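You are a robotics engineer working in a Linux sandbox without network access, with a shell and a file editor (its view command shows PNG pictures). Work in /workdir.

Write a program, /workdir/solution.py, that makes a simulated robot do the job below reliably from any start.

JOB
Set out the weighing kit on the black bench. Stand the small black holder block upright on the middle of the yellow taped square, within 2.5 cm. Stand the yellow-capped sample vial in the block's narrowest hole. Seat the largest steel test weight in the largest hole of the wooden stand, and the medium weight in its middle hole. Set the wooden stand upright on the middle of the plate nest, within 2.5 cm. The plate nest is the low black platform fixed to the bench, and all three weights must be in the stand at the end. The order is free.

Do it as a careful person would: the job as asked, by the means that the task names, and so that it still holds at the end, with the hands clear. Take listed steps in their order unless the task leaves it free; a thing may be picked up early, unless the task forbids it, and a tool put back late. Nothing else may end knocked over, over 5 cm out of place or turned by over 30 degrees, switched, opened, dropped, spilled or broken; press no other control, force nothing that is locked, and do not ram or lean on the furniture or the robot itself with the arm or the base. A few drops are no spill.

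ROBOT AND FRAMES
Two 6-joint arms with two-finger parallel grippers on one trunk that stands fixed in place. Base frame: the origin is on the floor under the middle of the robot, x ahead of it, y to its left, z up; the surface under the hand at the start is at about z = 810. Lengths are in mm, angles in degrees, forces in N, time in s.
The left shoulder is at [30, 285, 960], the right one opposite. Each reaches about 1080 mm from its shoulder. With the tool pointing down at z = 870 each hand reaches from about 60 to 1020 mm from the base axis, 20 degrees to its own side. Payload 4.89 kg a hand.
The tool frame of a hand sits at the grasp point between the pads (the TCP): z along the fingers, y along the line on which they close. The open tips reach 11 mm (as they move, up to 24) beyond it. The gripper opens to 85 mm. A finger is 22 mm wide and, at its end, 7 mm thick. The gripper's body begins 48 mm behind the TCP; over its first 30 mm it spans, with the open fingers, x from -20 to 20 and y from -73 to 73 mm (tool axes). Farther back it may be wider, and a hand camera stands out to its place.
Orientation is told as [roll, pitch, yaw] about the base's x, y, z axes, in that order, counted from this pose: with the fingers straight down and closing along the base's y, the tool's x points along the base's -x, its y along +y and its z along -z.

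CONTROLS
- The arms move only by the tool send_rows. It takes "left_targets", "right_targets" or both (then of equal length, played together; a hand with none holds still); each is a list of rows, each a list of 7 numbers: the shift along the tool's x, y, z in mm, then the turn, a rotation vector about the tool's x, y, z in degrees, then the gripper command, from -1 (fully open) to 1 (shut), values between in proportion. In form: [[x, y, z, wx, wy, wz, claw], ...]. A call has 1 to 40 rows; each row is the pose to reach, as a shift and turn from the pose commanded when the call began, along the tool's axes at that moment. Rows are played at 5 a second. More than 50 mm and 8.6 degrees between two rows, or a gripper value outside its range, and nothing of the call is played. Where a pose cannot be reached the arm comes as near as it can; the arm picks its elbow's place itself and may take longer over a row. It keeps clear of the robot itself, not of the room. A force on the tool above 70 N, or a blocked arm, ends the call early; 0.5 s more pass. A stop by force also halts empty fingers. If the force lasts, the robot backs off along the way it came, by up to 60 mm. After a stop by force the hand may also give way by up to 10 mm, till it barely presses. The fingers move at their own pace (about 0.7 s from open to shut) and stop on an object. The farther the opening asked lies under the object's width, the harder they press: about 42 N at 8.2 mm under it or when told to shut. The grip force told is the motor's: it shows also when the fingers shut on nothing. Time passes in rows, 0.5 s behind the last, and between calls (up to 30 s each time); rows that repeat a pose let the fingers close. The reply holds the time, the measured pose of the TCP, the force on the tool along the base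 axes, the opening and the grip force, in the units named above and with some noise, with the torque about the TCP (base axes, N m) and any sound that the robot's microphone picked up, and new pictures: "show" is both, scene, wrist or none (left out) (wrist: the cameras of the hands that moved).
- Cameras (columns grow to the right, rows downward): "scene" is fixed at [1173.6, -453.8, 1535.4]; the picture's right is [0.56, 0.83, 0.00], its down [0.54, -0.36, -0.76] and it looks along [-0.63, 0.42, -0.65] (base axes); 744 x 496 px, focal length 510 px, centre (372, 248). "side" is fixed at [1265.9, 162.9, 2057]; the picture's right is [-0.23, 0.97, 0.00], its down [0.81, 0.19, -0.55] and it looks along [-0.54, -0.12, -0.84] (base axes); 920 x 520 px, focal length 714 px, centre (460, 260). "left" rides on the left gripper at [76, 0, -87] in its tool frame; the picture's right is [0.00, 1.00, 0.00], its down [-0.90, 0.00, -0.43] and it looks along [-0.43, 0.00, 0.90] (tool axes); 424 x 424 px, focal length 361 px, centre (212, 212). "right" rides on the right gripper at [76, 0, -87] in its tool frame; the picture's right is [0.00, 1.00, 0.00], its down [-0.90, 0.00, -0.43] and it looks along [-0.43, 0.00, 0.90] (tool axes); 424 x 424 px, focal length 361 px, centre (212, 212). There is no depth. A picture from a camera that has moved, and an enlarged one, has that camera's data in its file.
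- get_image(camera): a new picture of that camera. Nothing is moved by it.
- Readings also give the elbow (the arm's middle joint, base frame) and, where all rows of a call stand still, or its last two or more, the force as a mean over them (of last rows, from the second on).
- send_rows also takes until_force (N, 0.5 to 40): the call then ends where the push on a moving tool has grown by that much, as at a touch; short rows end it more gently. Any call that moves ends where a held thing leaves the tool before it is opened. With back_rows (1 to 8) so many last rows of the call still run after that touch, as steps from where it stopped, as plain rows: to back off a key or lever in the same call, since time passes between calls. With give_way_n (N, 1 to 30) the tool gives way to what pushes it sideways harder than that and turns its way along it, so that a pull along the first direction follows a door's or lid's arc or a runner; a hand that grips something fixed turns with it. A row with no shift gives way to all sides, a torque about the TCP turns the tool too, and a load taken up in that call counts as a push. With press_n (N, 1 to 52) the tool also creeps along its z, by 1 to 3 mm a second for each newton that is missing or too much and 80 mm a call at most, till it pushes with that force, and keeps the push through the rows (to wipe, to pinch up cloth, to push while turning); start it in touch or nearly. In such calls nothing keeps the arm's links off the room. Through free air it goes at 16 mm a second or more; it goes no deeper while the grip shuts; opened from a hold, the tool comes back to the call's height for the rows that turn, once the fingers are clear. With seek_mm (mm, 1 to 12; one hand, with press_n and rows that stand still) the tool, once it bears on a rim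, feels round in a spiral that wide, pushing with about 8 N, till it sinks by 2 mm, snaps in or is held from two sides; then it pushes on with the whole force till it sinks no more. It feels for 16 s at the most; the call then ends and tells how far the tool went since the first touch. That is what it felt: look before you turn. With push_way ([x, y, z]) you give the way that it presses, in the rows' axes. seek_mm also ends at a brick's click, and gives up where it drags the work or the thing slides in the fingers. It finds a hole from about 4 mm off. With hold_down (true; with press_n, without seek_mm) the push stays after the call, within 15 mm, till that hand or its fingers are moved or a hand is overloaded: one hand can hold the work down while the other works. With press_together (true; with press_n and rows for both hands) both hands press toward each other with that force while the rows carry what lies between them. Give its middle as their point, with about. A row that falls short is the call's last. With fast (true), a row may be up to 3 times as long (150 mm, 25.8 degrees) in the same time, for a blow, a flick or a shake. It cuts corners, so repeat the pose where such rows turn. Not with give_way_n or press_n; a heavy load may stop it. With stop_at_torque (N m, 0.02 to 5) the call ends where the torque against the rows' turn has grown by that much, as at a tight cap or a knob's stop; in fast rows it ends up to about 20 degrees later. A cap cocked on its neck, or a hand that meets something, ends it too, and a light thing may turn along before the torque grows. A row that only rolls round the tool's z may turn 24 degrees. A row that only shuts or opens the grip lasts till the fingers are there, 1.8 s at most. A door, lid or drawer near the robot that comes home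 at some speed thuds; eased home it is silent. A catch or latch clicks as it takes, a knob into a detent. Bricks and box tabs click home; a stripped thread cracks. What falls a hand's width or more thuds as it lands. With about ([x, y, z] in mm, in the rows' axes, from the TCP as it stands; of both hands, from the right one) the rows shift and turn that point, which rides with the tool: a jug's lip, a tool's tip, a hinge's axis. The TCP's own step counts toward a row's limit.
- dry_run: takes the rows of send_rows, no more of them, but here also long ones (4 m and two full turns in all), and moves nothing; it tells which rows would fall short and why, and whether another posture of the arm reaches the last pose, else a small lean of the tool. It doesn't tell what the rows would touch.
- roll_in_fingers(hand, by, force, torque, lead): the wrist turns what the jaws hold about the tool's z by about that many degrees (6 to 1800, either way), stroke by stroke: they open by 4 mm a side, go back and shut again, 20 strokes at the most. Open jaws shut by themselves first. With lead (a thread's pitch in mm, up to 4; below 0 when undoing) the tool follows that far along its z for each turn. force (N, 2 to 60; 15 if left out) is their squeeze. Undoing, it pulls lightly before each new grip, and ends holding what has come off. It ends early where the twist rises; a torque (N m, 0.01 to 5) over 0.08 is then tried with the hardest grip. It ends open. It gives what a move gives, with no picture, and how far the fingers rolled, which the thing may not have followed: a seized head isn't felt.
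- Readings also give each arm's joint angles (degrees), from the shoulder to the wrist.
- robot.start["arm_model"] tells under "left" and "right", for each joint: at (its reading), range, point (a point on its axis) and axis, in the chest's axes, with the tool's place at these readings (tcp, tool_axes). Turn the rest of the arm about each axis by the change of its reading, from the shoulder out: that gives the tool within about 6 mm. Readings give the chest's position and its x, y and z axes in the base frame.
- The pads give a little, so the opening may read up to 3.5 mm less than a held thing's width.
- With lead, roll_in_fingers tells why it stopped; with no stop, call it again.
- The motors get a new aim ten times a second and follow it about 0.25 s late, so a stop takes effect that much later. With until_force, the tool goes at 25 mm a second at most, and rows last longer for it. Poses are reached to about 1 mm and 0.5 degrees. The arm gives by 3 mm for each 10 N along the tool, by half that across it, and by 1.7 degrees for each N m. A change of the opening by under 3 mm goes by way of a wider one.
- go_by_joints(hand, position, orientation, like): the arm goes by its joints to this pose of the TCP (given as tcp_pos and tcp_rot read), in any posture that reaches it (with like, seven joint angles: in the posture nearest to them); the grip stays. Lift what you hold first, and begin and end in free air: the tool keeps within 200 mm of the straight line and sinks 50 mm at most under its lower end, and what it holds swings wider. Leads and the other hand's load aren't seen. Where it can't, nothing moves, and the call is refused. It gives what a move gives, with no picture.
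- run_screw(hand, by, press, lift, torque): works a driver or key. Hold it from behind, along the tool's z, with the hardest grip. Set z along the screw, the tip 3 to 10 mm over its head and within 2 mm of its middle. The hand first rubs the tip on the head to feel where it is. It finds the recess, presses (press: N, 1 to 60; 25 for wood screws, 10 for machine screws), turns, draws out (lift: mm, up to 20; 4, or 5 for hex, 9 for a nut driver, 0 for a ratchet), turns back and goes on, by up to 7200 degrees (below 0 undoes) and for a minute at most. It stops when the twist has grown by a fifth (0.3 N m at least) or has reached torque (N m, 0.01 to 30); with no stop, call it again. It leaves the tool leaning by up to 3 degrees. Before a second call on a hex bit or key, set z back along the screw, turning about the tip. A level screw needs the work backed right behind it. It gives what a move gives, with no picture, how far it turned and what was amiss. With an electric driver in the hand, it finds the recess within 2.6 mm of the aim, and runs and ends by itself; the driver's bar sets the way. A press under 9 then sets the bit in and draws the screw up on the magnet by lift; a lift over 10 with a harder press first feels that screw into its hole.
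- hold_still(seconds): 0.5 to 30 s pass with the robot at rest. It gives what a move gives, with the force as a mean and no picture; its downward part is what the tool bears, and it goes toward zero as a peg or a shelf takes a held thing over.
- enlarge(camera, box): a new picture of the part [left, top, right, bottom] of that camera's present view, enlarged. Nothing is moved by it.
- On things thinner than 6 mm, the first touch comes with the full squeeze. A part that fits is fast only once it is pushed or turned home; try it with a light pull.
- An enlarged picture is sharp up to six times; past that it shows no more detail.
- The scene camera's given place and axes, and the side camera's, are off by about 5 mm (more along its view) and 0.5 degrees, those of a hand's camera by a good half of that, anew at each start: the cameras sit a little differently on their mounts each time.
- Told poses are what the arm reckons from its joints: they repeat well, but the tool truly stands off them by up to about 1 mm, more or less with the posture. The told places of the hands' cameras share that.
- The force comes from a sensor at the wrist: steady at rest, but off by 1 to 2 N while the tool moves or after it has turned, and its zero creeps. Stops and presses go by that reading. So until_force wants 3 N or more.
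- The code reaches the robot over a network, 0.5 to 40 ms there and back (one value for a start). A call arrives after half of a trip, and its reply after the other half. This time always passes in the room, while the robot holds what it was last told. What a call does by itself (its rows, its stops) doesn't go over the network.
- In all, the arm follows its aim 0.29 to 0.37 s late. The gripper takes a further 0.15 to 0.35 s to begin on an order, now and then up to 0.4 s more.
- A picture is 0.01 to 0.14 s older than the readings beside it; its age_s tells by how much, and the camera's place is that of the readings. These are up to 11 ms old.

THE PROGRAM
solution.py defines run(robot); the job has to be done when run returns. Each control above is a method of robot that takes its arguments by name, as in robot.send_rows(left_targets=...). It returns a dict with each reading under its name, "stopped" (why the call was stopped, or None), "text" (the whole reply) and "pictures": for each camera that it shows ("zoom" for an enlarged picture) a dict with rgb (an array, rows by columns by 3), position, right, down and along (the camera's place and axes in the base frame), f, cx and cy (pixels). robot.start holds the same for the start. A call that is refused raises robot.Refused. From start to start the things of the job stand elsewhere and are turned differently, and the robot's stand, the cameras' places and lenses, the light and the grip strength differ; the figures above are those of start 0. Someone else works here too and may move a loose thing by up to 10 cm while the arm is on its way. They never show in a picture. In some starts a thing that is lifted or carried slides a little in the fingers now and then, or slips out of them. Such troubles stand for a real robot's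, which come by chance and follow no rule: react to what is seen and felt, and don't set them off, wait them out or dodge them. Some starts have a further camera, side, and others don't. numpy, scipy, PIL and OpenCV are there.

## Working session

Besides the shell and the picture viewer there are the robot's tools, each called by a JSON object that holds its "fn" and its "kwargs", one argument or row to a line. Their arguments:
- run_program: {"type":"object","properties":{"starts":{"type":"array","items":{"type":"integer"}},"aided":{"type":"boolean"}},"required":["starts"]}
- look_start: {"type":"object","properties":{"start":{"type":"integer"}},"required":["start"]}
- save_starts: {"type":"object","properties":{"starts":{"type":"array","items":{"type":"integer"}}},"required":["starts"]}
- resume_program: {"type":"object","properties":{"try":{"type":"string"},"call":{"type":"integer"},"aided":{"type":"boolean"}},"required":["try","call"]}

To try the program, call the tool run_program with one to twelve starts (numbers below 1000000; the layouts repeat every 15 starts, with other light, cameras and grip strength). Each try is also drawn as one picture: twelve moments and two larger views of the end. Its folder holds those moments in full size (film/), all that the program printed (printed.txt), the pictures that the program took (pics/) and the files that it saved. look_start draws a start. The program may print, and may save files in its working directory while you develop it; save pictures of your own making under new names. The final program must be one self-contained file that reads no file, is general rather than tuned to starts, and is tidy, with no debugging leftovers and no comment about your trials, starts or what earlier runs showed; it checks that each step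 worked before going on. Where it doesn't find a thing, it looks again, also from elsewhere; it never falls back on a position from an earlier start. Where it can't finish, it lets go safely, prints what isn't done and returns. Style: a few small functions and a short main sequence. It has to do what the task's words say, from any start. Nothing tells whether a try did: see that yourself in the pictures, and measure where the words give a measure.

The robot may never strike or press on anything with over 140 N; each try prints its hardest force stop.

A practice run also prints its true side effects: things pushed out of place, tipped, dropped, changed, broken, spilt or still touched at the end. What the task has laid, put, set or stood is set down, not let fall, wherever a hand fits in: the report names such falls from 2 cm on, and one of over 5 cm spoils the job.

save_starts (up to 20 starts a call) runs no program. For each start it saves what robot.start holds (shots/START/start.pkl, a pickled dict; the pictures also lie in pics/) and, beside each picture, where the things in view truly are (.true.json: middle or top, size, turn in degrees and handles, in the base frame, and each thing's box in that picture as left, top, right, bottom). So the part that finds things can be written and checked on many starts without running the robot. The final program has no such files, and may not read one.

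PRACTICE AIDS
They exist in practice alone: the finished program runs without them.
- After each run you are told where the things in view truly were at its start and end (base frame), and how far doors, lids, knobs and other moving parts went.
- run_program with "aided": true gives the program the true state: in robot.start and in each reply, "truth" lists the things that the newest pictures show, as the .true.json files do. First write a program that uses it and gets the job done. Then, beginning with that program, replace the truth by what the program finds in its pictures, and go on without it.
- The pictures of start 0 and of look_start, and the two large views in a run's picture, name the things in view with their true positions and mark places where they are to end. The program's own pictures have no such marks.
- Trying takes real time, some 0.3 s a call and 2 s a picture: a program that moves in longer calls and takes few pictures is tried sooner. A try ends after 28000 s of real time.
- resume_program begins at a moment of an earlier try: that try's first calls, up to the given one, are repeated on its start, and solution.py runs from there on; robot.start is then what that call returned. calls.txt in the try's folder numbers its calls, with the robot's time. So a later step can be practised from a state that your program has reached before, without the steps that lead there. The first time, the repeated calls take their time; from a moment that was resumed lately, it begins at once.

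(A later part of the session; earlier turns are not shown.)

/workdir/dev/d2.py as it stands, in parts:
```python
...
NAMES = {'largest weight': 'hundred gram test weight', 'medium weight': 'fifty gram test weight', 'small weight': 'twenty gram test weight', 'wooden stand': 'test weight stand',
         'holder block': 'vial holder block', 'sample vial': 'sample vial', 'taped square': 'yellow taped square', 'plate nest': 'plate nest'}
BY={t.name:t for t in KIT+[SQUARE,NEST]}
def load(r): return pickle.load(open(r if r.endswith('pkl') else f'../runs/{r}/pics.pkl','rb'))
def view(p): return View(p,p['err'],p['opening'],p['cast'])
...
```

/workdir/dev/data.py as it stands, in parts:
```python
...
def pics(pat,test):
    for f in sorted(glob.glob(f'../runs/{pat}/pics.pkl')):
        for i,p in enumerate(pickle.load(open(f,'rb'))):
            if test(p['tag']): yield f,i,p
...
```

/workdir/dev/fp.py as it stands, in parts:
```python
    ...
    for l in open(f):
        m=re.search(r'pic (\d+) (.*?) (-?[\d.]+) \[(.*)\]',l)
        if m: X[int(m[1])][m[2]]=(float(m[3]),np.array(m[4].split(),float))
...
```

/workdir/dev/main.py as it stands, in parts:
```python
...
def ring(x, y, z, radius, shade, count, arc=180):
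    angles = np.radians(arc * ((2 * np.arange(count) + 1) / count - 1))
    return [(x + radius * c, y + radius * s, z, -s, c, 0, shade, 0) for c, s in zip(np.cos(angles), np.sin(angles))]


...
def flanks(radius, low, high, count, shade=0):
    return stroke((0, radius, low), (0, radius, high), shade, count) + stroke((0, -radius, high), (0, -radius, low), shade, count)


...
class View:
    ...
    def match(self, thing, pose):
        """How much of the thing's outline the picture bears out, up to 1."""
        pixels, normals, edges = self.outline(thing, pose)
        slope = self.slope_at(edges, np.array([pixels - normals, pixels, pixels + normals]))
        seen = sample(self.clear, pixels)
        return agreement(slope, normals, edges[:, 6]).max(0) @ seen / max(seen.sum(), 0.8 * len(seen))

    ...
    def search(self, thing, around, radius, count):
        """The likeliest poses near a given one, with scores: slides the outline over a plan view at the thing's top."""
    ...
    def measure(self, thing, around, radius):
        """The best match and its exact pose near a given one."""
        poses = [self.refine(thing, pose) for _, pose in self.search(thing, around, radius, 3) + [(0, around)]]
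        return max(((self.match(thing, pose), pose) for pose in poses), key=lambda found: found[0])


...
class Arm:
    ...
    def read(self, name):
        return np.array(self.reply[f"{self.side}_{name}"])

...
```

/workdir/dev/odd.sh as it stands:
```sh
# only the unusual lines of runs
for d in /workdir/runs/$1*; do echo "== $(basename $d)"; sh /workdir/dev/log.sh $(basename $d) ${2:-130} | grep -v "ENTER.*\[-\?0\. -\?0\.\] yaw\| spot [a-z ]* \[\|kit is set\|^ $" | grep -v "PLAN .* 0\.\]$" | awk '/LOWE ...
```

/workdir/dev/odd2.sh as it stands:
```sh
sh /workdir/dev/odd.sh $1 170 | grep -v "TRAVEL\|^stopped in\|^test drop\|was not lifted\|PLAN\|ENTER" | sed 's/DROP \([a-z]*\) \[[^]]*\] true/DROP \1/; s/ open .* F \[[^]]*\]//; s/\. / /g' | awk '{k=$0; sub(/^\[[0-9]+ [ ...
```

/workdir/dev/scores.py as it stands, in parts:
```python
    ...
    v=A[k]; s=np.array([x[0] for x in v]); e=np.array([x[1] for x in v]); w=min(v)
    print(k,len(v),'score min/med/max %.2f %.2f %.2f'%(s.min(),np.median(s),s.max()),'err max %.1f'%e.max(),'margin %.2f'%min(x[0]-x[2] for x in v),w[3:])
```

```bash
cd /workdir; cat > dev/slips.py <<'E'
import glob, re, collections
n = collections.Counter(); out = collections.Counter(); slides = collections.defaultdict(list)
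for f in sorted(glob.glob('/workdir/runs/*/printed.txt')):
    t = open(f).read()
    if 'DROP' in t or 'PLAN' not in t: continue
    cur = None; seq = []
    for l in t.split('\n'):
        m = re.search(r'PLAN (\w+ \w+)', l)
        if m: cur = m[1].split()[0 if 'weight' in m[1] else 1] + ('_l' if 'weight' in m[1] and not re.search(r'\] \[ *-?0\. +-?0\. ', l) else '')
        if cur and 'stop:' in l and 'left the tool' in l: seq.append(cur.upper() + '!'); out[cur] += 1; n[cur] += 1; cur = None
        elif cur and 'was not lifted' in l: seq.append(cur.upper() + '?'); out[cur] += 1; n[cur] += 1; cur = None
        m = re.search(r'LOWERED .* off \[([^]]*)\]', l)
        if m and cur:
            z = float(m[1].split()[2]); n[cur] += 1; seq.append(cur + (f'{z:.0f}' if z > 2 else ''))
            if z > 2: slides[cur].append(z)
            cur = None
    if any(s[-1] in '!?0123456789' for s in seq): print(f.split('/')[3], ' '.join(seq))
for k in n: print(k, n[k], out[k], sorted(slides[k]))
E
python dev/slips.py
```

```text
007_start0 largest largest3 largest LARGEST! MEDIUM! medium medium stand stand stand stand block block block block27 vial vial vial vial largest_l LARGEST! largest_l4 largest medium medium MEDIUM! stand stand stand stand BLOCK! block block block vial vial vial vial largest largest2 largest largest stand stand stand stand block block block19 block vial vial vial vial largest largest largest largest stand stand6 STAND! stand block block block6 BLOCK! vial vial vial vial
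009_start0 largest_l4 vial vial medium stand5 block9
010_start1 largest MEDIUM! stand BLOCK! BLOCK! block vial
010_start5 LARGEST! largest_l largest medium stand block8 vial
014_start1 largest medium stand block4 vial3
014_start9 largest2 medium stand block vial vial
015_start13 largest medium stand block4 vial vial
015_start14 largest medium2 stand8 block3 vial
015_start15 largest MEDIUM! medium_l6 medium STAND! STAND! STAND! stand3 block vial
017_start11 largest2 medium stand BLOCK! block vial
017_start13 largest medium stand2 block vial
017_start9 LARGEST! largest_l largest MEDIUM! medium stand5 BLOCK! block vial21
020_start20 largest medium stand3 BLOCK! block7 vial
020_start22 LARGEST! largest_l LARGEST! largest MEDIUM! stand4 block vial
020_start24 LARGEST! largest_l largest medium2 stand BLOCK! block vial8
020_start9 LARGEST! LARGEST! largest_l largest medium stand block vial
021_start22 LARGEST! largest medium stand4 block vial
021_start27 largest medium STAND! stand3 block8 vial
024_start109 LARGEST? largest MEDIUM! medium_l MEDIUM! MEDIUM! medium_l medium_l MEDIUM! MEDIUM? medium_l MEDIUM! stand block vial medium_l medium3
024_start111 largest medium stand4 block vial
024_start36 largest5 MEDIUM! medium STAND! stand block9 vial
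024_start42 largest medium stand5 BLOCK! block vial
024_start43 LARGEST! LARGEST_L! LARGEST_L! LARGEST_L! largest_l largest medium stand block vial
largest 72 12 [2.2, 2.4, 2.4, 2.6, 4.6]
medium 64 13 [2.1, 2.2, 2.7]
stand 69 6 [2.2, 2.9, 3.0, 3.2, 3.7, 3.9, 4.1, 4.7, 4.9, 5.4, 5.8, 8.2]
block 72 9 [3.2, 3.7, 4.2, 6.1, 7.4, 8.1, 8.3, 8.9, 9.0, 18.9, 27.4]
vial 69 0 [2.8, 7.7, 20.6]
largest_l 12 3 [3.6, 3.9]
medium_l 6 0 [5.6]
```

{"fn": "run_program", "kwargs": {
  "starts": [0,1,5,9,11,13,14,15,20,22,24,27],
  "aided": true
}}

```text
start 0: the program ran to its end; ended at 422 s after 277 calls; force stops 0; side effects: none; picture: runs/025_start0/film.png
truly, at the start (base frame, mm): vial holder block middle [918.0, -108.0, 836.0], turned 175.0 degrees; yellow taped square top [492.0, -60.0, 810.0], turned -90.0 degrees; sample vial middle [503.0, -148.0, 833.0], turned -125.0 degrees; holder block narrow hole top [929.0, -123.0, 835.0], turned 175.0 degrees; hundred gram test weight middle [427.0, -66.0, 829.0], turned 64.0 degrees; 100 gram hole of the stand top [244.0, 50.0, 816.0], turned -90.0 degrees; fifty gram test weight middle [266.0, 254.0, 825.0], turned -52.0 degrees; 50 gram hole of the stand top [244.0, 15.0, 816.0], turned -90.0 degrees; test weight stand middle [244.0, 18.0, 818.0], turned -90.0 degrees; plate nest top [734.0, 104.0, 839.0], turned -90.0 degrees; sample vial middle [400.0, 270.0, 836.0], turned -71.0 degrees; sample vial middle [400.0, 310.0, 836.0], turned -102.0 degrees; vial rack middle [370.0, 260.0, 824.0], turned -90.0 degrees; microplate lid middle [357.0, 90.0, 823.0], turned -90.0 degrees; microplate middle [357.0, 90.0, 817.0], turned -90.0 degrees; sample vial middle [340.0, 310.0, 836.0], turned -104.0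 degrees
truly, at the end (base frame, mm): vial holder block middle [494.0, -61.0, 836.0], turned 179.0 degrees; yellow taped square top [492.0, -60.0, 810.0], turned -90.0 degrees; sample vial middle [506.0, -74.0, 858.0], turned -125.0 degrees; holder block narrow hole top [506.0, -74.0, 835.0], turned 179.0 degrees; hundred gram test weight middle [737.0, 135.0, 864.0], turned -52.0 degrees; 100 gram hole of the stand top [736.0, 134.0, 845.0], turned -90.0 degrees; fifty gram test weight middle [737.0, 100.0, 860.0], turned -143.0 degrees; 50 gram hole of the stand top [736.0, 99.0, 845.0], turned -90.0 degrees; test weight stand middle [736.0, 102.0, 847.0], turned -90.0 degrees; plate nest top [734.0, 104.0, 839.0], turned -90.0 degrees
truly, parts that move: front clamp jaw slides from -1 (shut) to 3 (open) mm: -1.1 at the start, -1.1 to -1.1 on the way, -1.1 at the end; rear clamp jaw slides from -1 (shut) to 3 (open) mm: -1.1 at the start, -1.1 to -1.1 on the way, -1.1 at the end; emergency stop slides from 0 (shut) to 6 (open) mm: 0 at the start, 0 to 0 on the way, 0 at the end

start 1: the program ran to its end; ended at 465 s after 296 calls; force stops 0; side effects: none; picture: runs/025_start1/film.png
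truly, at the start (base frame, mm): vial holder block middle [864.0, -151.0, 836.0], turned 40.0 degrees; yellow taped square top [492.0, -10.0, 810.0], turned -90.0 degrees; sample vial middle [499.0, -196.0, 833.0], turned -35.0 degrees; holder block narrow hole top [846.0, -149.0, 835.0], turned 40.0 degrees; hundred gram test weight middle [425.0, -70.0, 829.0], turned -21.0 degrees; 100 gram hole of the stand top [272.0, 24.0, 816.0], turned -90.0 degrees; fifty gram test weight middle [351.0, 152.0, 825.0], turned 88.0 degrees; 50 gram hole of the stand top [272.0, -11.0, 816.0], turned -90.0 degrees; test weight stand middle [272.0, -8.0, 818.0], turned -90.0 degrees; plate nest top [734.0, 154.0, 839.0], turned -90.0 degrees; sample vial middle [535.0, 291.0, 836.0], turned -71.0 degrees; sample vial middle [535.0, 331.0, 836.0], turned -102.0 degrees; vial rack middle [505.0, 281.0, 824.0], turned -90.0 degrees; sample vial middle [475.0, 331.0, 836.0], turned -104.0 degrees; front clamp jaw middle [830.0, 163.0, 925.0], slid to -1.1 (shut -1.0, open 3.0); clamp valve middle [655.0, 468.0, 862.0], turned to 0.0 degrees (shut 0.0, open 90.0)
truly, at the end (base frame, mm): vial holder block middle [492.0, -8.0, 836.0], turned 44.0 degrees; yellow taped square top [492.0, -10.0, 810.0], turned -90.0 degrees; sample vial middle [473.0, -8.0, 858.0], turned -36.0 degrees; holder block narrow hole top [474.0, -7.0, 835.0], turned 44.0 degrees; hundred gram test weight middle [735.0, 185.0, 864.0], turned 55.0 degrees; 100 gram hole of the stand top [736.0, 184.0, 845.0], turned -90.0 degrees; fifty gram test weight middle [736.0, 150.0, 860.0], turned -174.0 degrees; 50 gram hole of the stand top [736.0, 149.0, 845.0], turned -90.0 degrees; test weight stand middle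 [736.0, 152.0, 847.0], turned -90.0 degrees; plate nest top [734.0, 154.0, 839.0], turned -90.0 degrees
truly, parts that move: front clamp jaw slides from -1 (shut) to 3 (open) mm: -1.1 at the start, -1.1 to -1.1 on the way, -1.1 at the end; clamp valve turns from 0 (shut) to 90 (open) degrees: 0 at the start, 0 to 0 on the way, 0 at the end; rear clamp jaw slides from -1 (shut) to 3 (open) mm: -1.1 at the start, -1.1 to -1.1 on the way, -1.1 at the end; emergency stop slides from 0 (shut) to 6 (open) mm: 0 at the start, 0 to 0 on the way, 0 at the end; balance calibrate key slides from 0 (shut) to 2 (open) mm: -0 at the start, -0 to -0 on the way, -0 at the end; balance tare key slides from 0 (shut) to 2 (open) mm: -0 at the start, -0 to -0 on the way, -0 at the end

start 5: the program ran to its end; ended at 449 s after 293 calls; force stops 0; side effects: none; picture: runs/025_start5/film.png
truly, at the start (base frame, mm): vial holder block middle [1027.0, 44.0, 836.0], turned 147.0 degrees; yellow taped square top [492.0, 190.0, 810.0], turned -90.0 degrees; sample vial middle [498.0, -83.0, 833.0], turned -51.0 degrees; holder block narrow hole top [1030.0, 26.0, 835.0], turned 147.0 degrees; hundred gram test weight middle [497.0, -20.0, 829.0], turned -157.0 degrees; 100 gram hole of the stand top [368.0, 180.0, 816.0], turned -90.0 degrees; fifty gram test weight middle [329.0, 228.0, 825.0], turned -17.0 degrees; 50 gram hole of the stand top [368.0, 145.0, 816.0], turned -90.0 degrees; test weight stand middle [368.0, 148.0, 818.0], turned -90.0 degrees; plate nest top [735.0, 353.0, 839.0], turned -90.0 degrees; microplate lid middle [492.0, 314.0, 823.0], turned -90.0 degrees; sample vial middle [535.0, 494.0, 836.0], turned -71.0 degrees; vial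 rack middle [505.0, 484.0, 824.0], turned -90.0 degrees; microplate middle [492.0, 314.0, 817.0], turned -90.0 degrees; sample vial middle [475.0, 534.0, 836.0], turned -104.0 degrees; sample vial middle [535.0, 534.0, 836.0], turned -102.0 degrees
truly, at the end (base frame, mm): vial holder block middle [492.0, 188.0, 836.0], turned 135.0 degrees; yellow taped square top [492.0, 190.0, 810.0], turned -90.0 degrees; sample vial middle [492.0, 169.0, 858.0], turned -54.0 degrees; holder block narrow hole top [492.0, 170.0, 835.0], turned 135.0 degrees; hundred gram test weight middle [736.0, 385.0, 864.0], turned 109.0 degrees; 100 gram hole of the stand top [736.0, 384.0, 845.0], turned -91.0 degrees; fifty gram test weight middle [734.0, 349.0, 860.0], turned -100.0 degrees; 50 gram hole of the stand top [735.0, 349.0, 845.0], turned -91.0 degrees; test weight stand middle [735.0, 352.0, 847.0], turned -91.0 degrees; plate nest top [735.0, 353.0, 839.0], turned -90.0 degrees
truly, parts that move: front clamp jaw slides from -1 (shut) to 3 (open) mm: -1.1 at the start, -1.1 to -1.1 on the way, -1.1 at the end; rear clamp jaw slides from -1 (shut) to 3 (open) mm: -1.1 at the start, -1.1 to -1.1 on the way, -1.1 at the end; emergency stop slides from 0 (shut) to 6 (open) mm: 0 at the start, 0 to 0 on the way, 0 at the end; balance calibrate key slides from 0 (shut) to 2 (open) mm: -0 at the start, -0 to -0 on the way, -0 at the end; balance tare key slides from 0 (shut) to 2 (open) mm: -0 at the start, -0 to -0 on the way, -0 at the end

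start 9: the program ran to its end; ended at 342 s after 236 calls; force stops 0; side effects: none; picture: runs/025_start9/film.png
truly, at the start (base frame, mm): vial holder block middle [900.0, -156.0, 836.0], turned 11.0 degrees; yellow taped square top [492.0, -10.0, 810.0], turned -90.0 degrees; sample vial middle [623.0, -288.0, 833.0], turned -132.0 degrees; holder block narrow hole top [885.0, -145.0, 835.0], turned 11.0 degrees; hundred gram test weight middle [473.0, -110.0, 829.0], turned 95.0 degrees; 100 gram hole of the stand top [357.0, 25.0, 816.0], turned -90.0 degrees; fifty gram test weight middle [379.0, 199.0, 825.0], turned -115.0 degrees; 50 gram hole of the stand top [357.0, -10.0, 816.0], turned -90.0 degrees; test weight stand middle [357.0, -7.0, 818.0], turned -90.0 degrees; plate nest top [735.0, 153.0, 839.0], turned -90.0 degrees; microplate lid middle [463.0, 140.0, 823.0], turned -90.0 degrees; sample vial middle [506.0, 320.0, 836.0], turned -71.0 degrees; microplate middle [463.0, 140.0, 817.0], turned -90.0 degrees; front clamp jaw middle [830.0, 163.0, 925.0], slid to -1.1 (shut -1.0, open 3.0); vial rack middle [476.0, 310.0, 824.0], turned -90.0 degrees; glass vial middle [851.0, 163.0, 962.0], turned -60.0 degrees
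truly, at the end (base frame, mm): vial holder block middle [492.0, -12.0, 836.0], turned 30.0 degrees; yellow taped square top [492.0, -10.0, 810.0], turned -90.0 degrees; sample vial middle [474.0, -7.0, 858.0], turned -133.0 degrees; holder block narrow hole top [475.0, -7.0, 835.0], turned 30.0 degrees; hundred gram test weight middle [736.0, 183.0, 864.0], turned -174.0 degrees; 100 gram hole of the stand top [736.0, 183.0, 845.0], turned -90.0 degrees; fifty gram test weight middle [737.0, 148.0, 860.0], turned -25.0 degrees; 50 gram hole of the stand top [736.0, 148.0, 845.0], turned -90.0 degrees; test weight stand middle [736.0, 151.0, 847.0], turned -90.0 degrees; plate nest top [735.0, 153.0, 839.0], turned -90.0 degrees
truly, parts that move: front clamp jaw slides from -1 (shut) to 3 (open) mm: -1.1 at the start, -1.1 to -1.1 on the way, -1.1 at the end; rear clamp jaw slides from -1 (shut) to 3 (open) mm: -1.1 at the start, -1.1 to -1.1 on the way, -1.1 at the end; emergency stop slides from 0 (shut) to 6 (open) mm: 0 at the start, 0 to 0 on the way, 0 at the end

start 11: the program ran to its end; ended at 323 s after 228 calls; force stops 0; side effects: none; picture: runs/025_start11/film.png
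truly, at the start (base frame, mm): vial holder block middle [885.0, -48.0, 836.0], turned -92.0 degrees; yellow taped square top [492.0, 40.0, 810.0], turned -90.0 degrees; sample vial middle [366.0, 95.0, 833.0], turned 23.0 degrees; holder block narrow hole top [899.0, -36.0, 835.0], turned -92.0 degrees; hundred gram test weight middle [468.0, -36.0, 829.0], turned -4.0 degrees; 100 gram hole of the stand top [251.0, 104.0, 816.0], turned -90.0 degrees; fifty gram test weight middle [272.0, 196.0, 825.0], turned -172.0 degrees; 50 gram hole of the stand top [251.0, 69.0, 816.0], turned -90.0 degrees; test weight stand middle [251.0, 72.0, 818.0], turned -90.0 degrees; plate nest top [735.0, 203.0, 839.0], turned -90.0 degrees; sample vial middle [459.0, 370.0, 836.0], turned -71.0 degrees; sample vial middle [459.0, 410.0, 836.0], turned -102.0 degrees; vial rack middle [429.0, 360.0, 824.0], turned -90.0 degrees; sample vial middle [399.0, 410.0, 836.0], turned -104.0 degrees; clamp valve middle [655.0, 518.0, 862.0], turned to 0.0 degrees (shut 0.0, open 90.0); microplate lid middle [416.0, 190.0, 823.0], turned -90.0 degrees
truly, at the end (base frame, mm): vial holder block middle [493.0, 40.0, 836.0], turned -90.0 degrees; yellow taped square top [492.0, 40.0, 810.0], turned -90.0 degrees; sample vial middle [507.0, 53.0, 858.0], turned 32.0 degrees; holder block narrow hole top [507.0, 53.0, 835.0], turned -90.0 degrees; hundred gram test weight middle [737.0, 235.0, 864.0], turned 10.0 degrees; 100 gram hole of the stand top [737.0, 235.0, 845.0], turned -91.0 degrees; fifty gram test weight middle [735.0, 201.0, 860.0], turned -129.0 degrees; 50 gram hole of the stand top [736.0, 200.0, 845.0], turned -91.0 degrees; test weight stand middle [736.0, 203.0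, 847.0], turned -91.0 degrees; plate nest top [735.0, 203.0, 839.0], turned -90.0 degrees
truly, parts that move: clamp valve turns from 0 (shut) to 90 (open) degrees: 0 at the start, 0 to 0 on the way, 0 at the end; front clamp jaw slides from -1 (shut) to 3 (open) mm: -1.1 at the start, -1.1 to -1.1 on the way, -1.1 at the end; rear clamp jaw slides from -1 (shut) to 3 (open) mm: -1.1 at the start, -1.1 to -1.1 on the way, -1.1 at the end; emergency stop slides from 0 (shut) to 6 (open) mm: 0 at the start, 0 to 0 on the way, 0 at the end

start 13: the program ran to its end; ended at 319 s after 232 calls; force stops 0; side effects: none; picture: runs/025_start13/film.png
truly, at the start (base frame, mm): vial holder block middle [774.0, -102.0, 836.0], turned 114.0 degrees; yellow taped square top [492.0, -10.0, 810.0], turned -90.0 degrees; sample vial middle [603.0, -110.0, 833.0], turned -19.0 degrees; holder block narrow hole top [767.0, -119.0, 835.0], turned 114.0 degrees; hundred gram test weight middle [287.0, -32.0, 829.0], turned 162.0 degrees; 100 gram hole of the stand top [226.0, 87.0, 816.0], turned -90.0 degrees; fifty gram test weight middle [253.0, 190.0, 825.0], turned 62.0 degrees; 50 gram hole of the stand top [226.0, 52.0, 816.0], turned -90.0 degrees; test weight stand middle [226.0, 55.0, 818.0], turned -90.0 degrees; plate nest top [734.0, 154.0, 839.0], turned -90.0 degrees; emergency stop middle [731.0, 465.0, 899.0], slid to 0.0 (shut 0.0, open 6.0); clamp valve middle [655.0, 468.0, 862.0], turned to 0.0 degrees (shut 0.0, open 90.0); air pump switch middle [655.0, 528.0, 862.0], turned to 0.0 degrees (shut 0.0, open 90.0); glass vial middle [851.0, 163.0, 962.0], turned -60.0 degrees; sample vial middle [482.0, 360.0, 836.0], turned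 -102.0 degrees; front clamp jaw middle [830.0, 163.0, 925.0], slid to -1.1 (shut -1.0, open 3.0)
truly, at the end (base frame, mm): vial holder block middle [494.0, -10.0, 836.0], turned 134.0 degrees; yellow taped square top [492.0, -10.0, 810.0], turned -90.0 degrees; sample vial middle [492.0, -29.0, 858.0], turned -17.0 degrees; holder block narrow hole top [493.0, -29.0, 835.0], turned 134.0 degrees; hundred gram test weight middle [737.0, 186.0, 864.0], turned 73.0 degrees; 100 gram hole of the stand top [736.0, 185.0, 845.0], turned -90.0 degrees; fifty gram test weight middle [736.0, 150.0, 860.0], turned 152.0 degrees; 50 gram hole of the stand top [736.0, 150.0, 845.0], turned -90.0 degrees; test weight stand middle [736.0, 153.0, 847.0], turned -90.0 degrees; plate nest top [734.0, 154.0, 839.0], turned -90.0 degrees
truly, parts that move: emergency stop slides from 0 (shut) to 6 (open) mm: 0 at the start, 0 to 0 on the way, 0 at the end; clamp valve turns from 0 (shut) to 90 (open) degrees: 0 at the start, 0 to 0 on the way, 0 at the end; air pump switch turns from 0 (shut) to 90 (open) degrees: 0 at the start, 0 to 0 on the way, 0 at the end; front clamp jaw slides from -1 (shut) to 3 (open) mm: -1.1 at the start, -1.1 to -1.1 on the way, -1.1 at the end; rear clamp jaw slides from -1 (shut) to 3 (open) mm: -1.1 at the start, -1.1 to -1.1 on the way, -1.1 at the end

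start 14: the program ran to its end; ended at 414 s after 275 calls; force stops 0; side effects: none; picture: runs/025_start14/film.png
truly, at the start (base frame, mm): vial holder block middle [944.0, -38.0, 836.0], turned 82.0 degrees; yellow taped square top [492.0, -10.0, 810.0], turned -90.0 degrees; sample vial middle [584.0, -301.0, 833.0], turned -152.0 degrees; holder block narrow hole top [929.0, -49.0, 835.0], turned 82.0 degrees; hundred gram test weight middle [370.0, -180.0, 829.0], turned -163.0 degrees; 100 gram hole of the stand top [351.0, -10.0, 816.0], turned -90.0 degrees; fifty gram test weight middle [227.0, 155.0, 825.0], turned 125.0 degrees; 50 gram hole of the stand top [351.0, -45.0, 816.0], turned -90.0 degrees; test weight stand middle [351.0, -42.0, 818.0], turned -90.0 degrees; plate nest top [735.0, 153.0, 839.0], turned -90.0 degrees; microplate lid middle [372.0, 140.0, 823.0], turned -90.0 degrees; sample vial middle [415.0, 320.0, 836.0], turned -71.0 degrees; microplate middle [372.0, 140.0, 817.0], turned -90.0 degrees; vial rack middle [385.0, 310.0, 824.0], turned -90.0 degrees; sample vial middle [415.0, 360.0, 836.0], turned -102.0 degrees; front clamp jaw middle [830.0, 163.0, 925.0], slid to -1.1 (shut -1.0, open 3.0)
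truly, at the end (base frame, mm): vial holder block middle [491.0, -10.0, 836.0], turned 60.0 degrees; yellow taped square top [492.0, -10.0, 810.0], turned -90.0 degrees; sample vial middle [473.0, -14.0, 858.0], turned -151.0 degrees; holder block narrow hole top [473.0, -14.0, 835.0], turned 60.0 degrees; hundred gram test weight middle [737.0, 185.0, 864.0], turned -75.0 degrees; 100 gram hole of the stand top [737.0, 184.0, 845.0], turned -90.0 degrees; fifty gram test weight middle [737.0, 148.0, 860.0], turned -101.0 degrees; 50 gram hole of the stand top [737.0, 149.0, 845.0], turned -90.0 degrees; test weight stand middle [737.0, 152.0, 847.0], turned -90.0 degrees; plate nest top [735.0, 153.0, 839.0], turned -90.0 degrees
truly, parts that move: front clamp jaw slides from -1 (shut) to 3 (open) mm: -1.1 at the start, -1.1 to -1.1 on the way, -1.1 at the end; rear clamp jaw slides from -1 (shut) to 3 (open) mm: -1.1 at the start, -1.1 to -1.1 on the way, -1.1 at the end; emergency stop slides from 0 (shut) to 6 (open) mm: 0 at the start, 0 to 0 on the way, 0 at the end

start 15: the program ran to its end; ended at 368 s after 249 calls; force stops 0; side effects: none; picture: runs/025_start15/film.png
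truly, at the start (base frame, mm): vial holder block middle [918.0, -108.0, 836.0], turned 175.0 degrees; yellow taped square top [492.0, -60.0, 810.0], turned -90.0 degrees; sample vial middle [503.0, -148.0, 833.0], turned -126.0 degrees; holder block narrow hole top [929.0, -123.0, 835.0], turned 175.0 degrees; hundred gram test weight middle [427.0, -66.0, 829.0], turned 64.0 degrees; 100 gram hole of the stand top [244.0, 50.0, 816.0], turned -90.0 degrees; fifty gram test weight middle [266.0, 254.0, 825.0], turned -52.0 degrees; 50 gram hole of the stand top [244.0, 15.0, 816.0], turned -90.0 degrees; test weight stand middle [244.0, 18.0, 818.0], turned -90.0 degrees; plate nest top [735.0, 103.0, 839.0], turned -90.0 degrees; clamp valve middle [655.0, 418.0, 862.0], turned to 0.0 degrees (shut 0.0, open 90.0); sample vial middle [400.0, 270.0, 836.0], turned -71.0 degrees; sample vial middle [400.0, 310.0, 836.0], turned -102.0 degrees; emergency stop middle [731.0, 415.0, 899.0], slid to 0.0 (shut 0.0, open 6.0); vial rack middle [370.0, 260.0, 824.0], turned -90.0 degrees; air pump switch middle [655.0, 478.0, 862.0], turned to 0.0 degrees (shut 0.0, open 90.0)
truly, at the end (base frame, mm): vial holder block middle [493.0, -59.0, 836.0], turned 150.0 degrees; yellow taped square top [492.0, -60.0, 810.0], turned -90.0 degrees; sample vial middle [497.0, -77.0, 858.0], turned -127.0 degrees; holder block narrow hole top [497.0, -77.0, 835.0], turned 150.0 degrees; hundred gram test weight middle [738.0, 136.0, 864.0], turned -27.0 degrees; 100 gram hole of the stand top [738.0, 135.0, 845.0], turned -91.0 degrees; fifty gram test weight middle [738.0, 100.0, 860.0], turned 34.0 degrees; 50 gram hole of the stand top [737.0, 100.0, 845.0], turned -91.0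 degrees; test weight stand middle [737.0, 103.0, 847.0], turned -91.0 degrees; plate nest top [735.0, 103.0, 839.0], turned -90.0 degrees
truly, parts that move: clamp valve turns from 0 (shut) to 90 (open) degrees: 0 at the start, 0 to 0 on the way, 0 at the end; emergency stop slides from 0 (shut) to 6 (open) mm: 0 at the start, 0 to 0 on the way, 0 at the end; air pump switch turns from 0 (shut) to 90 (open) degrees: 0 at the start, 0 to 0 on the way, 0 at the end; front clamp jaw slides from -1 (shut) to 3 (open) mm: -1.1 at the start, -1.1 to -1.1 on the way, -1.1 at the end; rear clamp jaw slides from -1 (shut) to 3 (open) mm: -1.1 at the start, -1.1 to -1.1 on the way, -1.1 at the end

start 20: the program ran to its end; ended at 426 s after 266 calls; force stops 0; side effects: none; picture: runs/025_start20/film.png
truly, at the start (base frame, mm): vial holder block middle [1027.0, 44.0, 836.0], turned 147.0 degrees; yellow taped square top [492.0, 190.0, 810.0], turned -90.0 degrees; sample vial middle [498.0, -83.0, 833.0], turned -51.0 degrees; holder block narrow hole top [1030.0, 26.0, 835.0], turned 147.0 degrees; hundred gram test weight middle [497.0, -20.0, 829.0], turned -157.0 degrees; 100 gram hole of the stand top [368.0, 180.0, 816.0], turned -90.0 degrees; fifty gram test weight middle [329.0, 228.0, 825.0], turned -17.0 degrees; 50 gram hole of the stand top [368.0, 145.0, 816.0], turned -90.0 degrees; test weight stand middle [368.0, 148.0, 818.0], turned -90.0 degrees; plate nest top [734.0, 354.0, 839.0], turned -90.0 degrees; glass vial middle [851.0, 363.0, 962.0], turned -60.0 degrees; front clamp jaw middle [830.0, 363.0, 925.0], slid to -1.1 (shut -1.0, open 3.0); rear clamp jaw middle [873.0, 363.0, 925.0], slid to -1.1 (shut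 -1.0, open 3.0); vial clamp module middle [858.0, 363.0, 875.0], turned -90.0 degrees; sample vial middle [535.0, 494.0, 836.0], turned -71.0 degrees; microplate lid middle [492.0, 314.0, 823.0], turned -90.0 degrees
truly, at the end (base frame, mm): vial holder block middle [493.0, 190.0, 836.0], turned 136.0 degrees; yellow taped square top [492.0, 190.0, 810.0], turned -90.0 degrees; sample vial middle [493.0, 172.0, 858.0], turned -53.0 degrees; holder block narrow hole top [493.0, 172.0, 835.0], turned 136.0 degrees; hundred gram test weight middle [737.0, 387.0, 864.0], turned 137.0 degrees; 100 gram hole of the stand top [737.0, 386.0, 845.0], turned -91.0 degrees; fifty gram test weight middle [736.0, 351.0, 860.0], turned -100.0 degrees; 50 gram hole of the stand top [736.0, 351.0, 845.0], turned -91.0 degrees; test weight stand middle [736.0, 354.0, 847.0], turned -91.0 degrees; plate nest top [734.0, 354.0, 839.0], turned -90.0 degrees
truly, parts that move: front clamp jaw slides from -1 (shut) to 3 (open) mm: -1.1 at the start, -1.1 to -1.1 on the way, -1.1 at the end; rear clamp jaw slides from -1 (shut) to 3 (open) mm: -1.1 at the start, -1.1 to -1.1 on the way, -1.1 at the end; emergency stop slides from 0 (shut) to 6 (open) mm: 0 at the start, 0 to 0 on the way, 0 at the end; balance calibrate key slides from 0 (shut) to 2 (open) mm: -0 at the start, -0 to -0 on the way, -0 at the end; balance tare key slides from 0 (shut) to 2 (open) mm: -0 at the start, -0 to -0 on the way, -0 at the end

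start 22: the program ran to its end; ended at 420 s after 284 calls; force stops 0; side effects: none; picture: runs/025_start22/film.png
truly, at the start (base frame, mm): vial holder block middle [1089.0, -440.0, 836.0], turned -92.0 degrees; yellow taped square top [492.0, -310.0, 810.0], turned -90.0 degrees; sample vial middle [608.0, -535.0, 833.0], turned -121.0 degrees; holder block narrow hole top [1103.0, -428.0, 835.0], turned -92.0 degrees; hundred gram test weight middle [444.0, -451.0, 829.0], turned 160.0 degrees; 100 gram hole of the stand top [281.0, -302.0, 816.0], turned -90.0 degrees; fifty gram test weight middle [266.0, -171.0, 825.0], turned -160.0 degrees; 50 gram hole of the stand top [281.0, -337.0, 816.0], turned -90.0 degrees; test weight stand middle [281.0, -334.0, 818.0], turned -90.0 degrees; plate nest top [734.0, -147.0, 839.0], turned -90.0 degrees; sample vial middle [448.0, 20.0, 836.0], turned -71.0 degrees; sample vial middle [448.0, 60.0, 836.0], turned -102.0 degrees; vial rack middle [418.0, 10.0, 824.0], turned -90.0 degrees; sample vial middle [388.0, 60.0, 836.0], turned -104.0 degrees; clamp valve middle [655.0, 168.0, 862.0], turned to 0.0 degrees (shut 0.0, open 90.0); microplate lid middle [405.0, -160.0, 823.0], turned -90.0 degrees
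truly, at the end (base frame, mm): vial holder block middle [495.0, -311.0, 836.0], turned -120.0 degrees; yellow taped square top [492.0, -310.0, 810.0], turned -90.0 degrees; sample vial middle [513.0, -307.0, 858.0], turned -123.0 degrees; holder block narrow hole top [513.0, -307.0, 835.0], turned -120.0 degrees; hundred gram test weight middle [737.0, -116.0, 864.0], turned -107.0 degrees; 100 gram hole of the stand top [736.0, -117.0, 845.0], turned -90.0 degrees; fifty gram test weight middle [736.0, -151.0, 860.0], turned 81.0 degrees; 50 gram hole of the stand top [737.0, -152.0, 845.0], turned -90.0 degrees; test weight stand middle [737.0, -149.0, 847.0], turned -90.0 degrees; plate nest top [734.0, -147.0, 839.0], turned -90.0 degrees
truly, parts that move: clamp valve turns from 0 (shut) to 90 (open) degrees: 0 at the start, 0 to 0 on the way, 0 at the end; front clamp jaw slides from -1 (shut) to 3 (open) mm: -1.1 at the start, -1.1 to -1.1 on the way, -1.1 at the end; rear clamp jaw slides from -1 (shut) to 3 (open) mm: -1.1 at the start, -1.1 to -1.1 on the way, -1.1 at the end; emergency stop slides from 0 (shut) to 6 (open) mm: 0 at the start, 0 to 0 on the way, 0 at the end; balance calibrate key slides from 0 (shut) to 2 (open) mm: -0 at the start, -0 to -0 on the way, -0 at the end; balance tare key slides from 0 (shut) to 2 (open) mm: -0 at the start, -0 to -0 on the way, -0 at the end

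start 24: the program ran to its end; ended at 380 s after 274 calls; force stops 0; side effects: none; picture: runs/025_start24/film.png
truly, at the start (base frame, mm): vial holder block middle [900.0, -156.0, 836.0], turned 11.0 degrees; yellow taped square top [492.0, -10.0, 810.0], turned -90.0 degrees; sample vial middle [623.0, -288.0, 833.0], turned -132.0 degrees; holder block narrow hole top [885.0, -145.0, 835.0], turned 11.0 degrees; hundred gram test weight middle [473.0, -110.0, 829.0], turned 95.0 degrees; 100 gram hole of the stand top [357.0, 25.0, 816.0], turned -90.0 degrees; fifty gram test weight middle [379.0, 199.0, 825.0], turned -115.0 degrees; 50 gram hole of the stand top [357.0, -10.0, 816.0], turned -90.0 degrees; test weight stand middle [357.0, -7.0, 818.0], turned -90.0 degrees; plate nest top [735.0, 153.0, 839.0], turned -90.0 degrees; microplate lid middle [463.0, 140.0, 823.0], turned -90.0 degrees; microplate middle [463.0, 140.0, 817.0], turned -90.0 degrees; sample vial middle [506.0, 320.0, 836.0], turned -71.0 degrees; vial rack middle [476.0, 310.0, 824.0], turned -90.0 degrees; sample vial middle [506.0, 360.0, 836.0], turned -102.0 degrees; front clamp jaw middle [830.0, 163.0, 925.0], slid to -1.1 (shut -1.0, open 3.0)
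truly, at the end (base frame, mm): vial holder block middle [493.0, -13.0, 836.0], turned 26.0 degrees; yellow taped square top [492.0, -10.0, 810.0], turned -90.0 degrees; sample vial middle [476.0, -7.0, 858.0], turned -136.0 degrees; holder block narrow hole top [475.0, -7.0, 835.0], turned 26.0 degrees; hundred gram test weight middle [738.0, 185.0, 864.0], turned 8.0 degrees; 100 gram hole of the stand top [738.0, 186.0, 845.0], turned -90.0 degrees; fifty gram test weight middle [738.0, 150.0, 860.0], turned 146.0 degrees; 50 gram hole of the stand top [738.0, 151.0, 845.0], turned -90.0 degrees; test weight stand middle [738.0, 154.0, 847.0], turned -90.0 degrees; plate nest top [735.0, 153.0, 839.0], turned -90.0 degrees
truly, parts that move: front clamp jaw slides from -1 (shut) to 3 (open) mm: -1.1 at the start, -1.1 to -1.1 on the way, -1.1 at the end; rear clamp jaw slides from -1 (shut) to 3 (open) mm: -1.1 at the start, -1.1 to -1.1 on the way, -1.1 at the end; emergency stop slides from 0 (shut) to 6 (open) mm: 0 at the start, 0 to 0 on the way, 0 at the end; balance calibrate key slides from 0 (shut) to 2 (open) mm: -0 at the start, -0 to -0 on the way, -0 at the end; balance tare key slides from 0 (shut) to 2 (open) mm: -0 at the start, -0 to -0 on the way, -0 at the end

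start 27: the program ran to its end; ended at 462 s after 295 calls; force stops 0; side effects: none; picture: runs/025_start27/film.png
truly, at the start (base frame, mm): vial holder block middle [901.0, -91.0, 836.0], turned -84.0 degrees; yellow taped square top [492.0, -60.0, 810.0], turned -90.0 degrees; sample vial middle [217.0, -226.0, 833.0], turned -24.0 degrees; holder block narrow hole top [913.0, -77.0, 835.0], turned -84.0 degrees; hundred gram test weight middle [422.0, -217.0, 829.0], turned 71.0 degrees; 100 gram hole of the stand top [228.0, -70.0, 816.0], turned -90.0 degrees; fifty gram test weight middle [240.0, -21.0, 825.0], turned -25.0 degrees; 50 gram hole of the stand top [228.0, -105.0, 816.0], turned -90.0 degrees; test weight stand middle [228.0, -102.0, 818.0], turned -90.0 degrees; plate nest top [735.0, 103.0, 839.0], turned -90.0 degrees; glass vial middle [851.0, 113.0, 962.0], turned -60.0 degrees; front clamp jaw middle [830.0, 113.0, 925.0], slid to -1.1 (shut -1.0, open 3.0); sample vial middle [475.0, 270.0, 836.0], turned -71.0 degrees; rear clamp jaw middle [873.0, 113.0, 925.0], slid to -1.1 (shut -1.0, open 3.0); sample vial middle [475.0, 310.0, 836.0], turned -102.0 degrees; vial rack middle [445.0, 260.0, 824.0], turned -90.0 degrees
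truly, at the end (base frame, mm): vial holder block middle [492.0, -61.0, 836.0], turned -90.0 degrees; yellow taped square top [492.0, -60.0, 810.0], turned -90.0 degrees; sample vial middle [505.0, -49.0, 858.0], turned -37.0 degrees; holder block narrow hole top [505.0, -49.0, 835.0], turned -90.0 degrees; hundred gram test weight middle [738.0, 134.0, 864.0], turned -119.0 degrees; 100 gram hole of the stand top [737.0, 133.0, 845.0], turned -90.0 degrees; fifty gram test weight middle [738.0, 98.0, 860.0], turned 6.0 degrees; 50 gram hole of the stand top [737.0, 98.0, 845.0], turned -90.0 degrees; test weight stand middle [737.0, 101.0, 847.0], turned -90.0 degrees; plate nest top [735.0, 103.0, 839.0], turned -90.0 degrees
truly, parts that move: front clamp jaw slides from -1 (shut) to 3 (open) mm: -1.1 at the start, -1.1 to -1.1 on the way, -1.1 at the end; rear clamp jaw slides from -1 (shut) to 3 (open) mm: -1.1 at the start, -1.1 to -1.1 on the way, -1.1 at the end; emergency stop slides from 0 (shut) to 6 (open) mm: 0 at the start, 0 to 0 on the way, 0 at the end
```

```bash
cd /workdir; rm -rf runs/*/pics; sh dev/odd2.sh 025 | grep -v LOWERED | cut -c1-110
```

```text
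== 025_start0
[70 111s] stop: stopped in row 10 (right hand): the held thing left the tool
the fingers did not get hold of the block
== 025_start1
[113 178s] stop: stopped in row 12 (left hand): the held thing left the tool
[113 178s] THUD
[205 344s] stop: stopped in row 10 (left hand): the held thing left the tool
the block slipped out
[214 360s] spot block NO true [761 -112 810 37 0.]
== 025_start11
== 025_start13
== 025_start14
[113 171s] stop: stopped in row 14 (left hand): the held thing left the tool
[113 171s] THUD
== 025_start15
== 025_start20
[70 119s] stop: stopped in row 8 (right hand): the held thing left the tool
[70 119s] THUD
== 025_start22
[107 158s] stop: stopped in row 11 (right hand): the held thing left the tool
[148 233s] stop: stopped in row 10 (right hand): the held thing left the tool
== 025_start24
[147 218s] stop: stopped in row 11 (left hand): the held thing left the tool
== 025_start27
[69 103s] spot largest NO true [333 -174 810 71 0.]
[86 131s] stop: stopped in row 14 (right hand): the held thing left the tool
[95 137s] spot largest NO true [365 22 807 -135 90.]
== 025_start5
[101 166s] stop: stopped in row 10 (left hand): the held thing left the tool
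[172 286s] stop: stopped in row 14 (left hand): the held thing left the tool
the stand slipped out
== 025_start9
```

```bash
cd /workdir/dev; cat d2.py; cat sheet.py; cat ed.py; python sheet.py 022_start30 "[96,97,98,100,114]" 5 250
```

```text
from main import *
import pickle,glob
from sheet import sheet
np.set_printoptions(precision=2,suppress=True,linewidth=190)
NAMES = {'largest weight': 'hundred gram test weight', 'medium weight': 'fifty gram test weight', 'small weight': 'twenty gram test weight', 'wooden stand': 'test weight stand',
         'holder block': 'vial holder block', 'sample vial': 'sample vial', 'taped square': 'yellow taped square', 'plate nest': 'plate nest'}
BY={t.name:t for t in KIT+[SQUARE,NEST]}
def load(r): return pickle.load(open(r if r.endswith('pkl') else f'../runs/{r}/pics.pkl','rb'))
def view(p): return View(p,p['err'],p['opening'],p['cast'])
def true(p,th):
    t=p['T'][NAMES[th.name]]; return np.r_[t.get('centre',t.get('top'))[:2],t.get('foot_top_z',[810])[0],t['yaw'],0.]
def draw(v,th,pose,half=None,size=300):
    px=v.outline(th,pose)[0]; c=(px.min(0)+px.max(0))/2; h=half or np.ptp(px,axis=0).max()*.65; s=size/2/h
    im=cv2.warpAffine(v.picture['rgb'],np.array([[s,0,size/2-s*c[0]+(s-1)/2],[0,s,size/2-s*c[1]+(s-1)/2]]),(size,size),flags=cv2.INTER_CUBIC)
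    for x,y in (px-c)*s+size/2: cv2.circle(im,(int(x),int(y)),1,(255,0,0),-1)
    return im
import pickle,numpy as np,cv2,sys
from PIL import Image
def sheet(ims,labels,out,cols=4,size=318):
    T=[]
    for im,l in zip(ims,labels):
        t=cv2.resize(np.ascontiguousarray(im),(size,size),interpolation=cv2.INTER_AREA if im.shape[0]>size else cv2.INTER_CUBIC); cv2.putText(t,str(l),(3,13),0,.42,(0,255,0),1); T.append(t)
    T+= [T[0]*0]*(-len(T)%cols)
    Image.fromarray(np.vstack([np.hstack(T[i:i+cols]) for i in range(0,len(T),cols)])).save(out)
if __name__=='__main__':
    P=pickle.load(open(f'/workdir/runs/{sys.argv[1]}/pics.pkl','rb'))
    idx=eval(sys.argv[2]) if len(sys.argv)>2 else range(len(P))
    idx=[i for i in idx if i<len(P)]
    sheet([P[i]['rgb'] for i in idx],[f"{i} {P[i].get('tag','')}" for i in idx],'/workdir/dev/a.png',*map(int,sys.argv[3:]))
def edit(path,*pairs):
    s=open(path).read()
    for a,b in zip(pairs[::2],pairs[1::2]):
        assert s.count(a)==1,(a,s.count(a)); s=s.replace(a,b)
    open(path,'w').write(s)
```

View /workdir/dev/a.png

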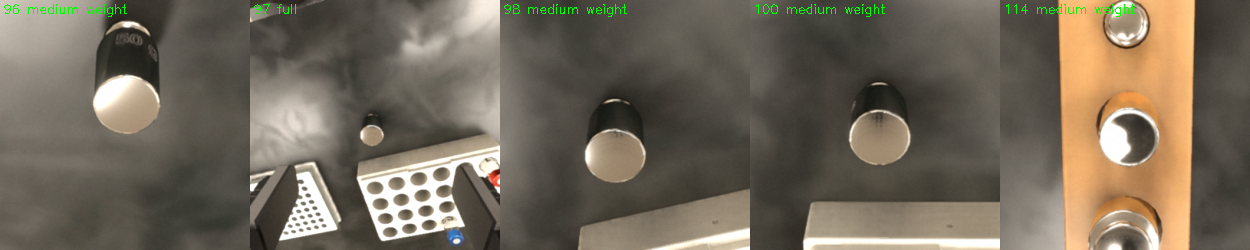

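```bash
cd /workdir/dev; cat > up.py <<'E'
from d2 import *
import re
def inverted(t):
    r,h=t.size[0]/2,t.size[2]
    return replace(t,edges=ring(0,0,h-0.3,r,1,32)+ring(0,0,0.26*h,r,0,6,60)+flanks(r,0.26*h,h,5))
rows=[]
for r in sorted(glob.glob('../runs/02[0-5]*/pics.pkl')):
    P=load(r); L=open(r.replace('pics.pkl','printed.txt')).read().split('\n')
    for a,l in enumerate(L):
        m=re.search(r'spot (\w+ weight) \[([^]]*)\]',l)
        if not m: continue
        pose=np.array(m[2].split(),float); th=BY[m[1]]
        if pose[4]: continue
        i=int(re.search(r'pic (\d+)',L[a-1])[1]); v=view(P[i])
        t=P[i]['T'].get(NAMES[th.name],{})
        s=v.match(th,pose); inv=inverted(th); s2,p2=v.measure(inv,pose,8)
        rows.append((s2-s,s,s2,r[8:19],i,th.name,pose[2],t.get('tilt',0)))
rows.sort(reverse=True); print(len(rows))
for x in rows[:22]: print('%.2f %.2f %.2f'%x[:3],*x[3:])
print(np.percentile([x[0] for x in rows],[1,10,50,90,99]))
print([x for x in rows[22:] if x[-1]>150])
E
time python up.py
```

```text
688
0.28 0.63 0.92 022_start30 96 medium weight 810.0 180
0.26 0.63 0.89 022_start30 98 medium weight 810.0 180
0.26 0.67 0.93 022_start30 100 medium weight 810.0 180
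0.15 0.80 0.96 025_start22 128 small weight 845.0 0
0.15 0.79 0.94 024_start37 117 small weight 845.0 0
0.13 0.83 0.96 024_start10 184 small weight 845.0 0
0.13 0.81 0.95 021_start22 112 small weight 845.0 0
0.13 0.67 0.79 024_start42 110 small weight 845.0 0
0.12 0.81 0.93 020_start22 153 small weight 845.0 0
0.12 0.70 0.82 022_start35 127 small weight 845.0 0
0.12 0.72 0.83 022_start30 118 small weight 816.0 0
0.10 0.65 0.75 025_start15 98 small weight 845.0 0
0.10 0.62 0.72 020_start23 107 small weight 845.0 0
0.09 0.65 0.74 024_start11 95 small weight 845.0 0
0.09 0.76 0.85 025_start11 101 small weight 845.0 0
0.09 0.77 0.86 021_start26 105 small weight 845.0 0
0.09 0.74 0.83 021_start27 278 small weight 845.0 0
0.08 0.77 0.85 021_start29 86 small weight 816.0 0
0.08 0.64 0.72 020_start24 121 small weight 845.0 0
0.08 0.61 0.68 022_start33 199 largest weight 810.0 21
0.08 0.66 0.74 022_start33 260 small weight 816.0 0
0.08 0.66 0.74 022_start33 270 small weight 816.0 0
[-0.39 -0.29 -0.17  0.    0.13]
[(np.float64(0.05221414326045026), np.float64(0.6583850005121863), np.float64(0.7105991437726366), '022_start30', 114, 'medium weight', np.float64(816.0), 171)]
real	2m14.136s
user	2m10.646s
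sys	0m3.652s
```

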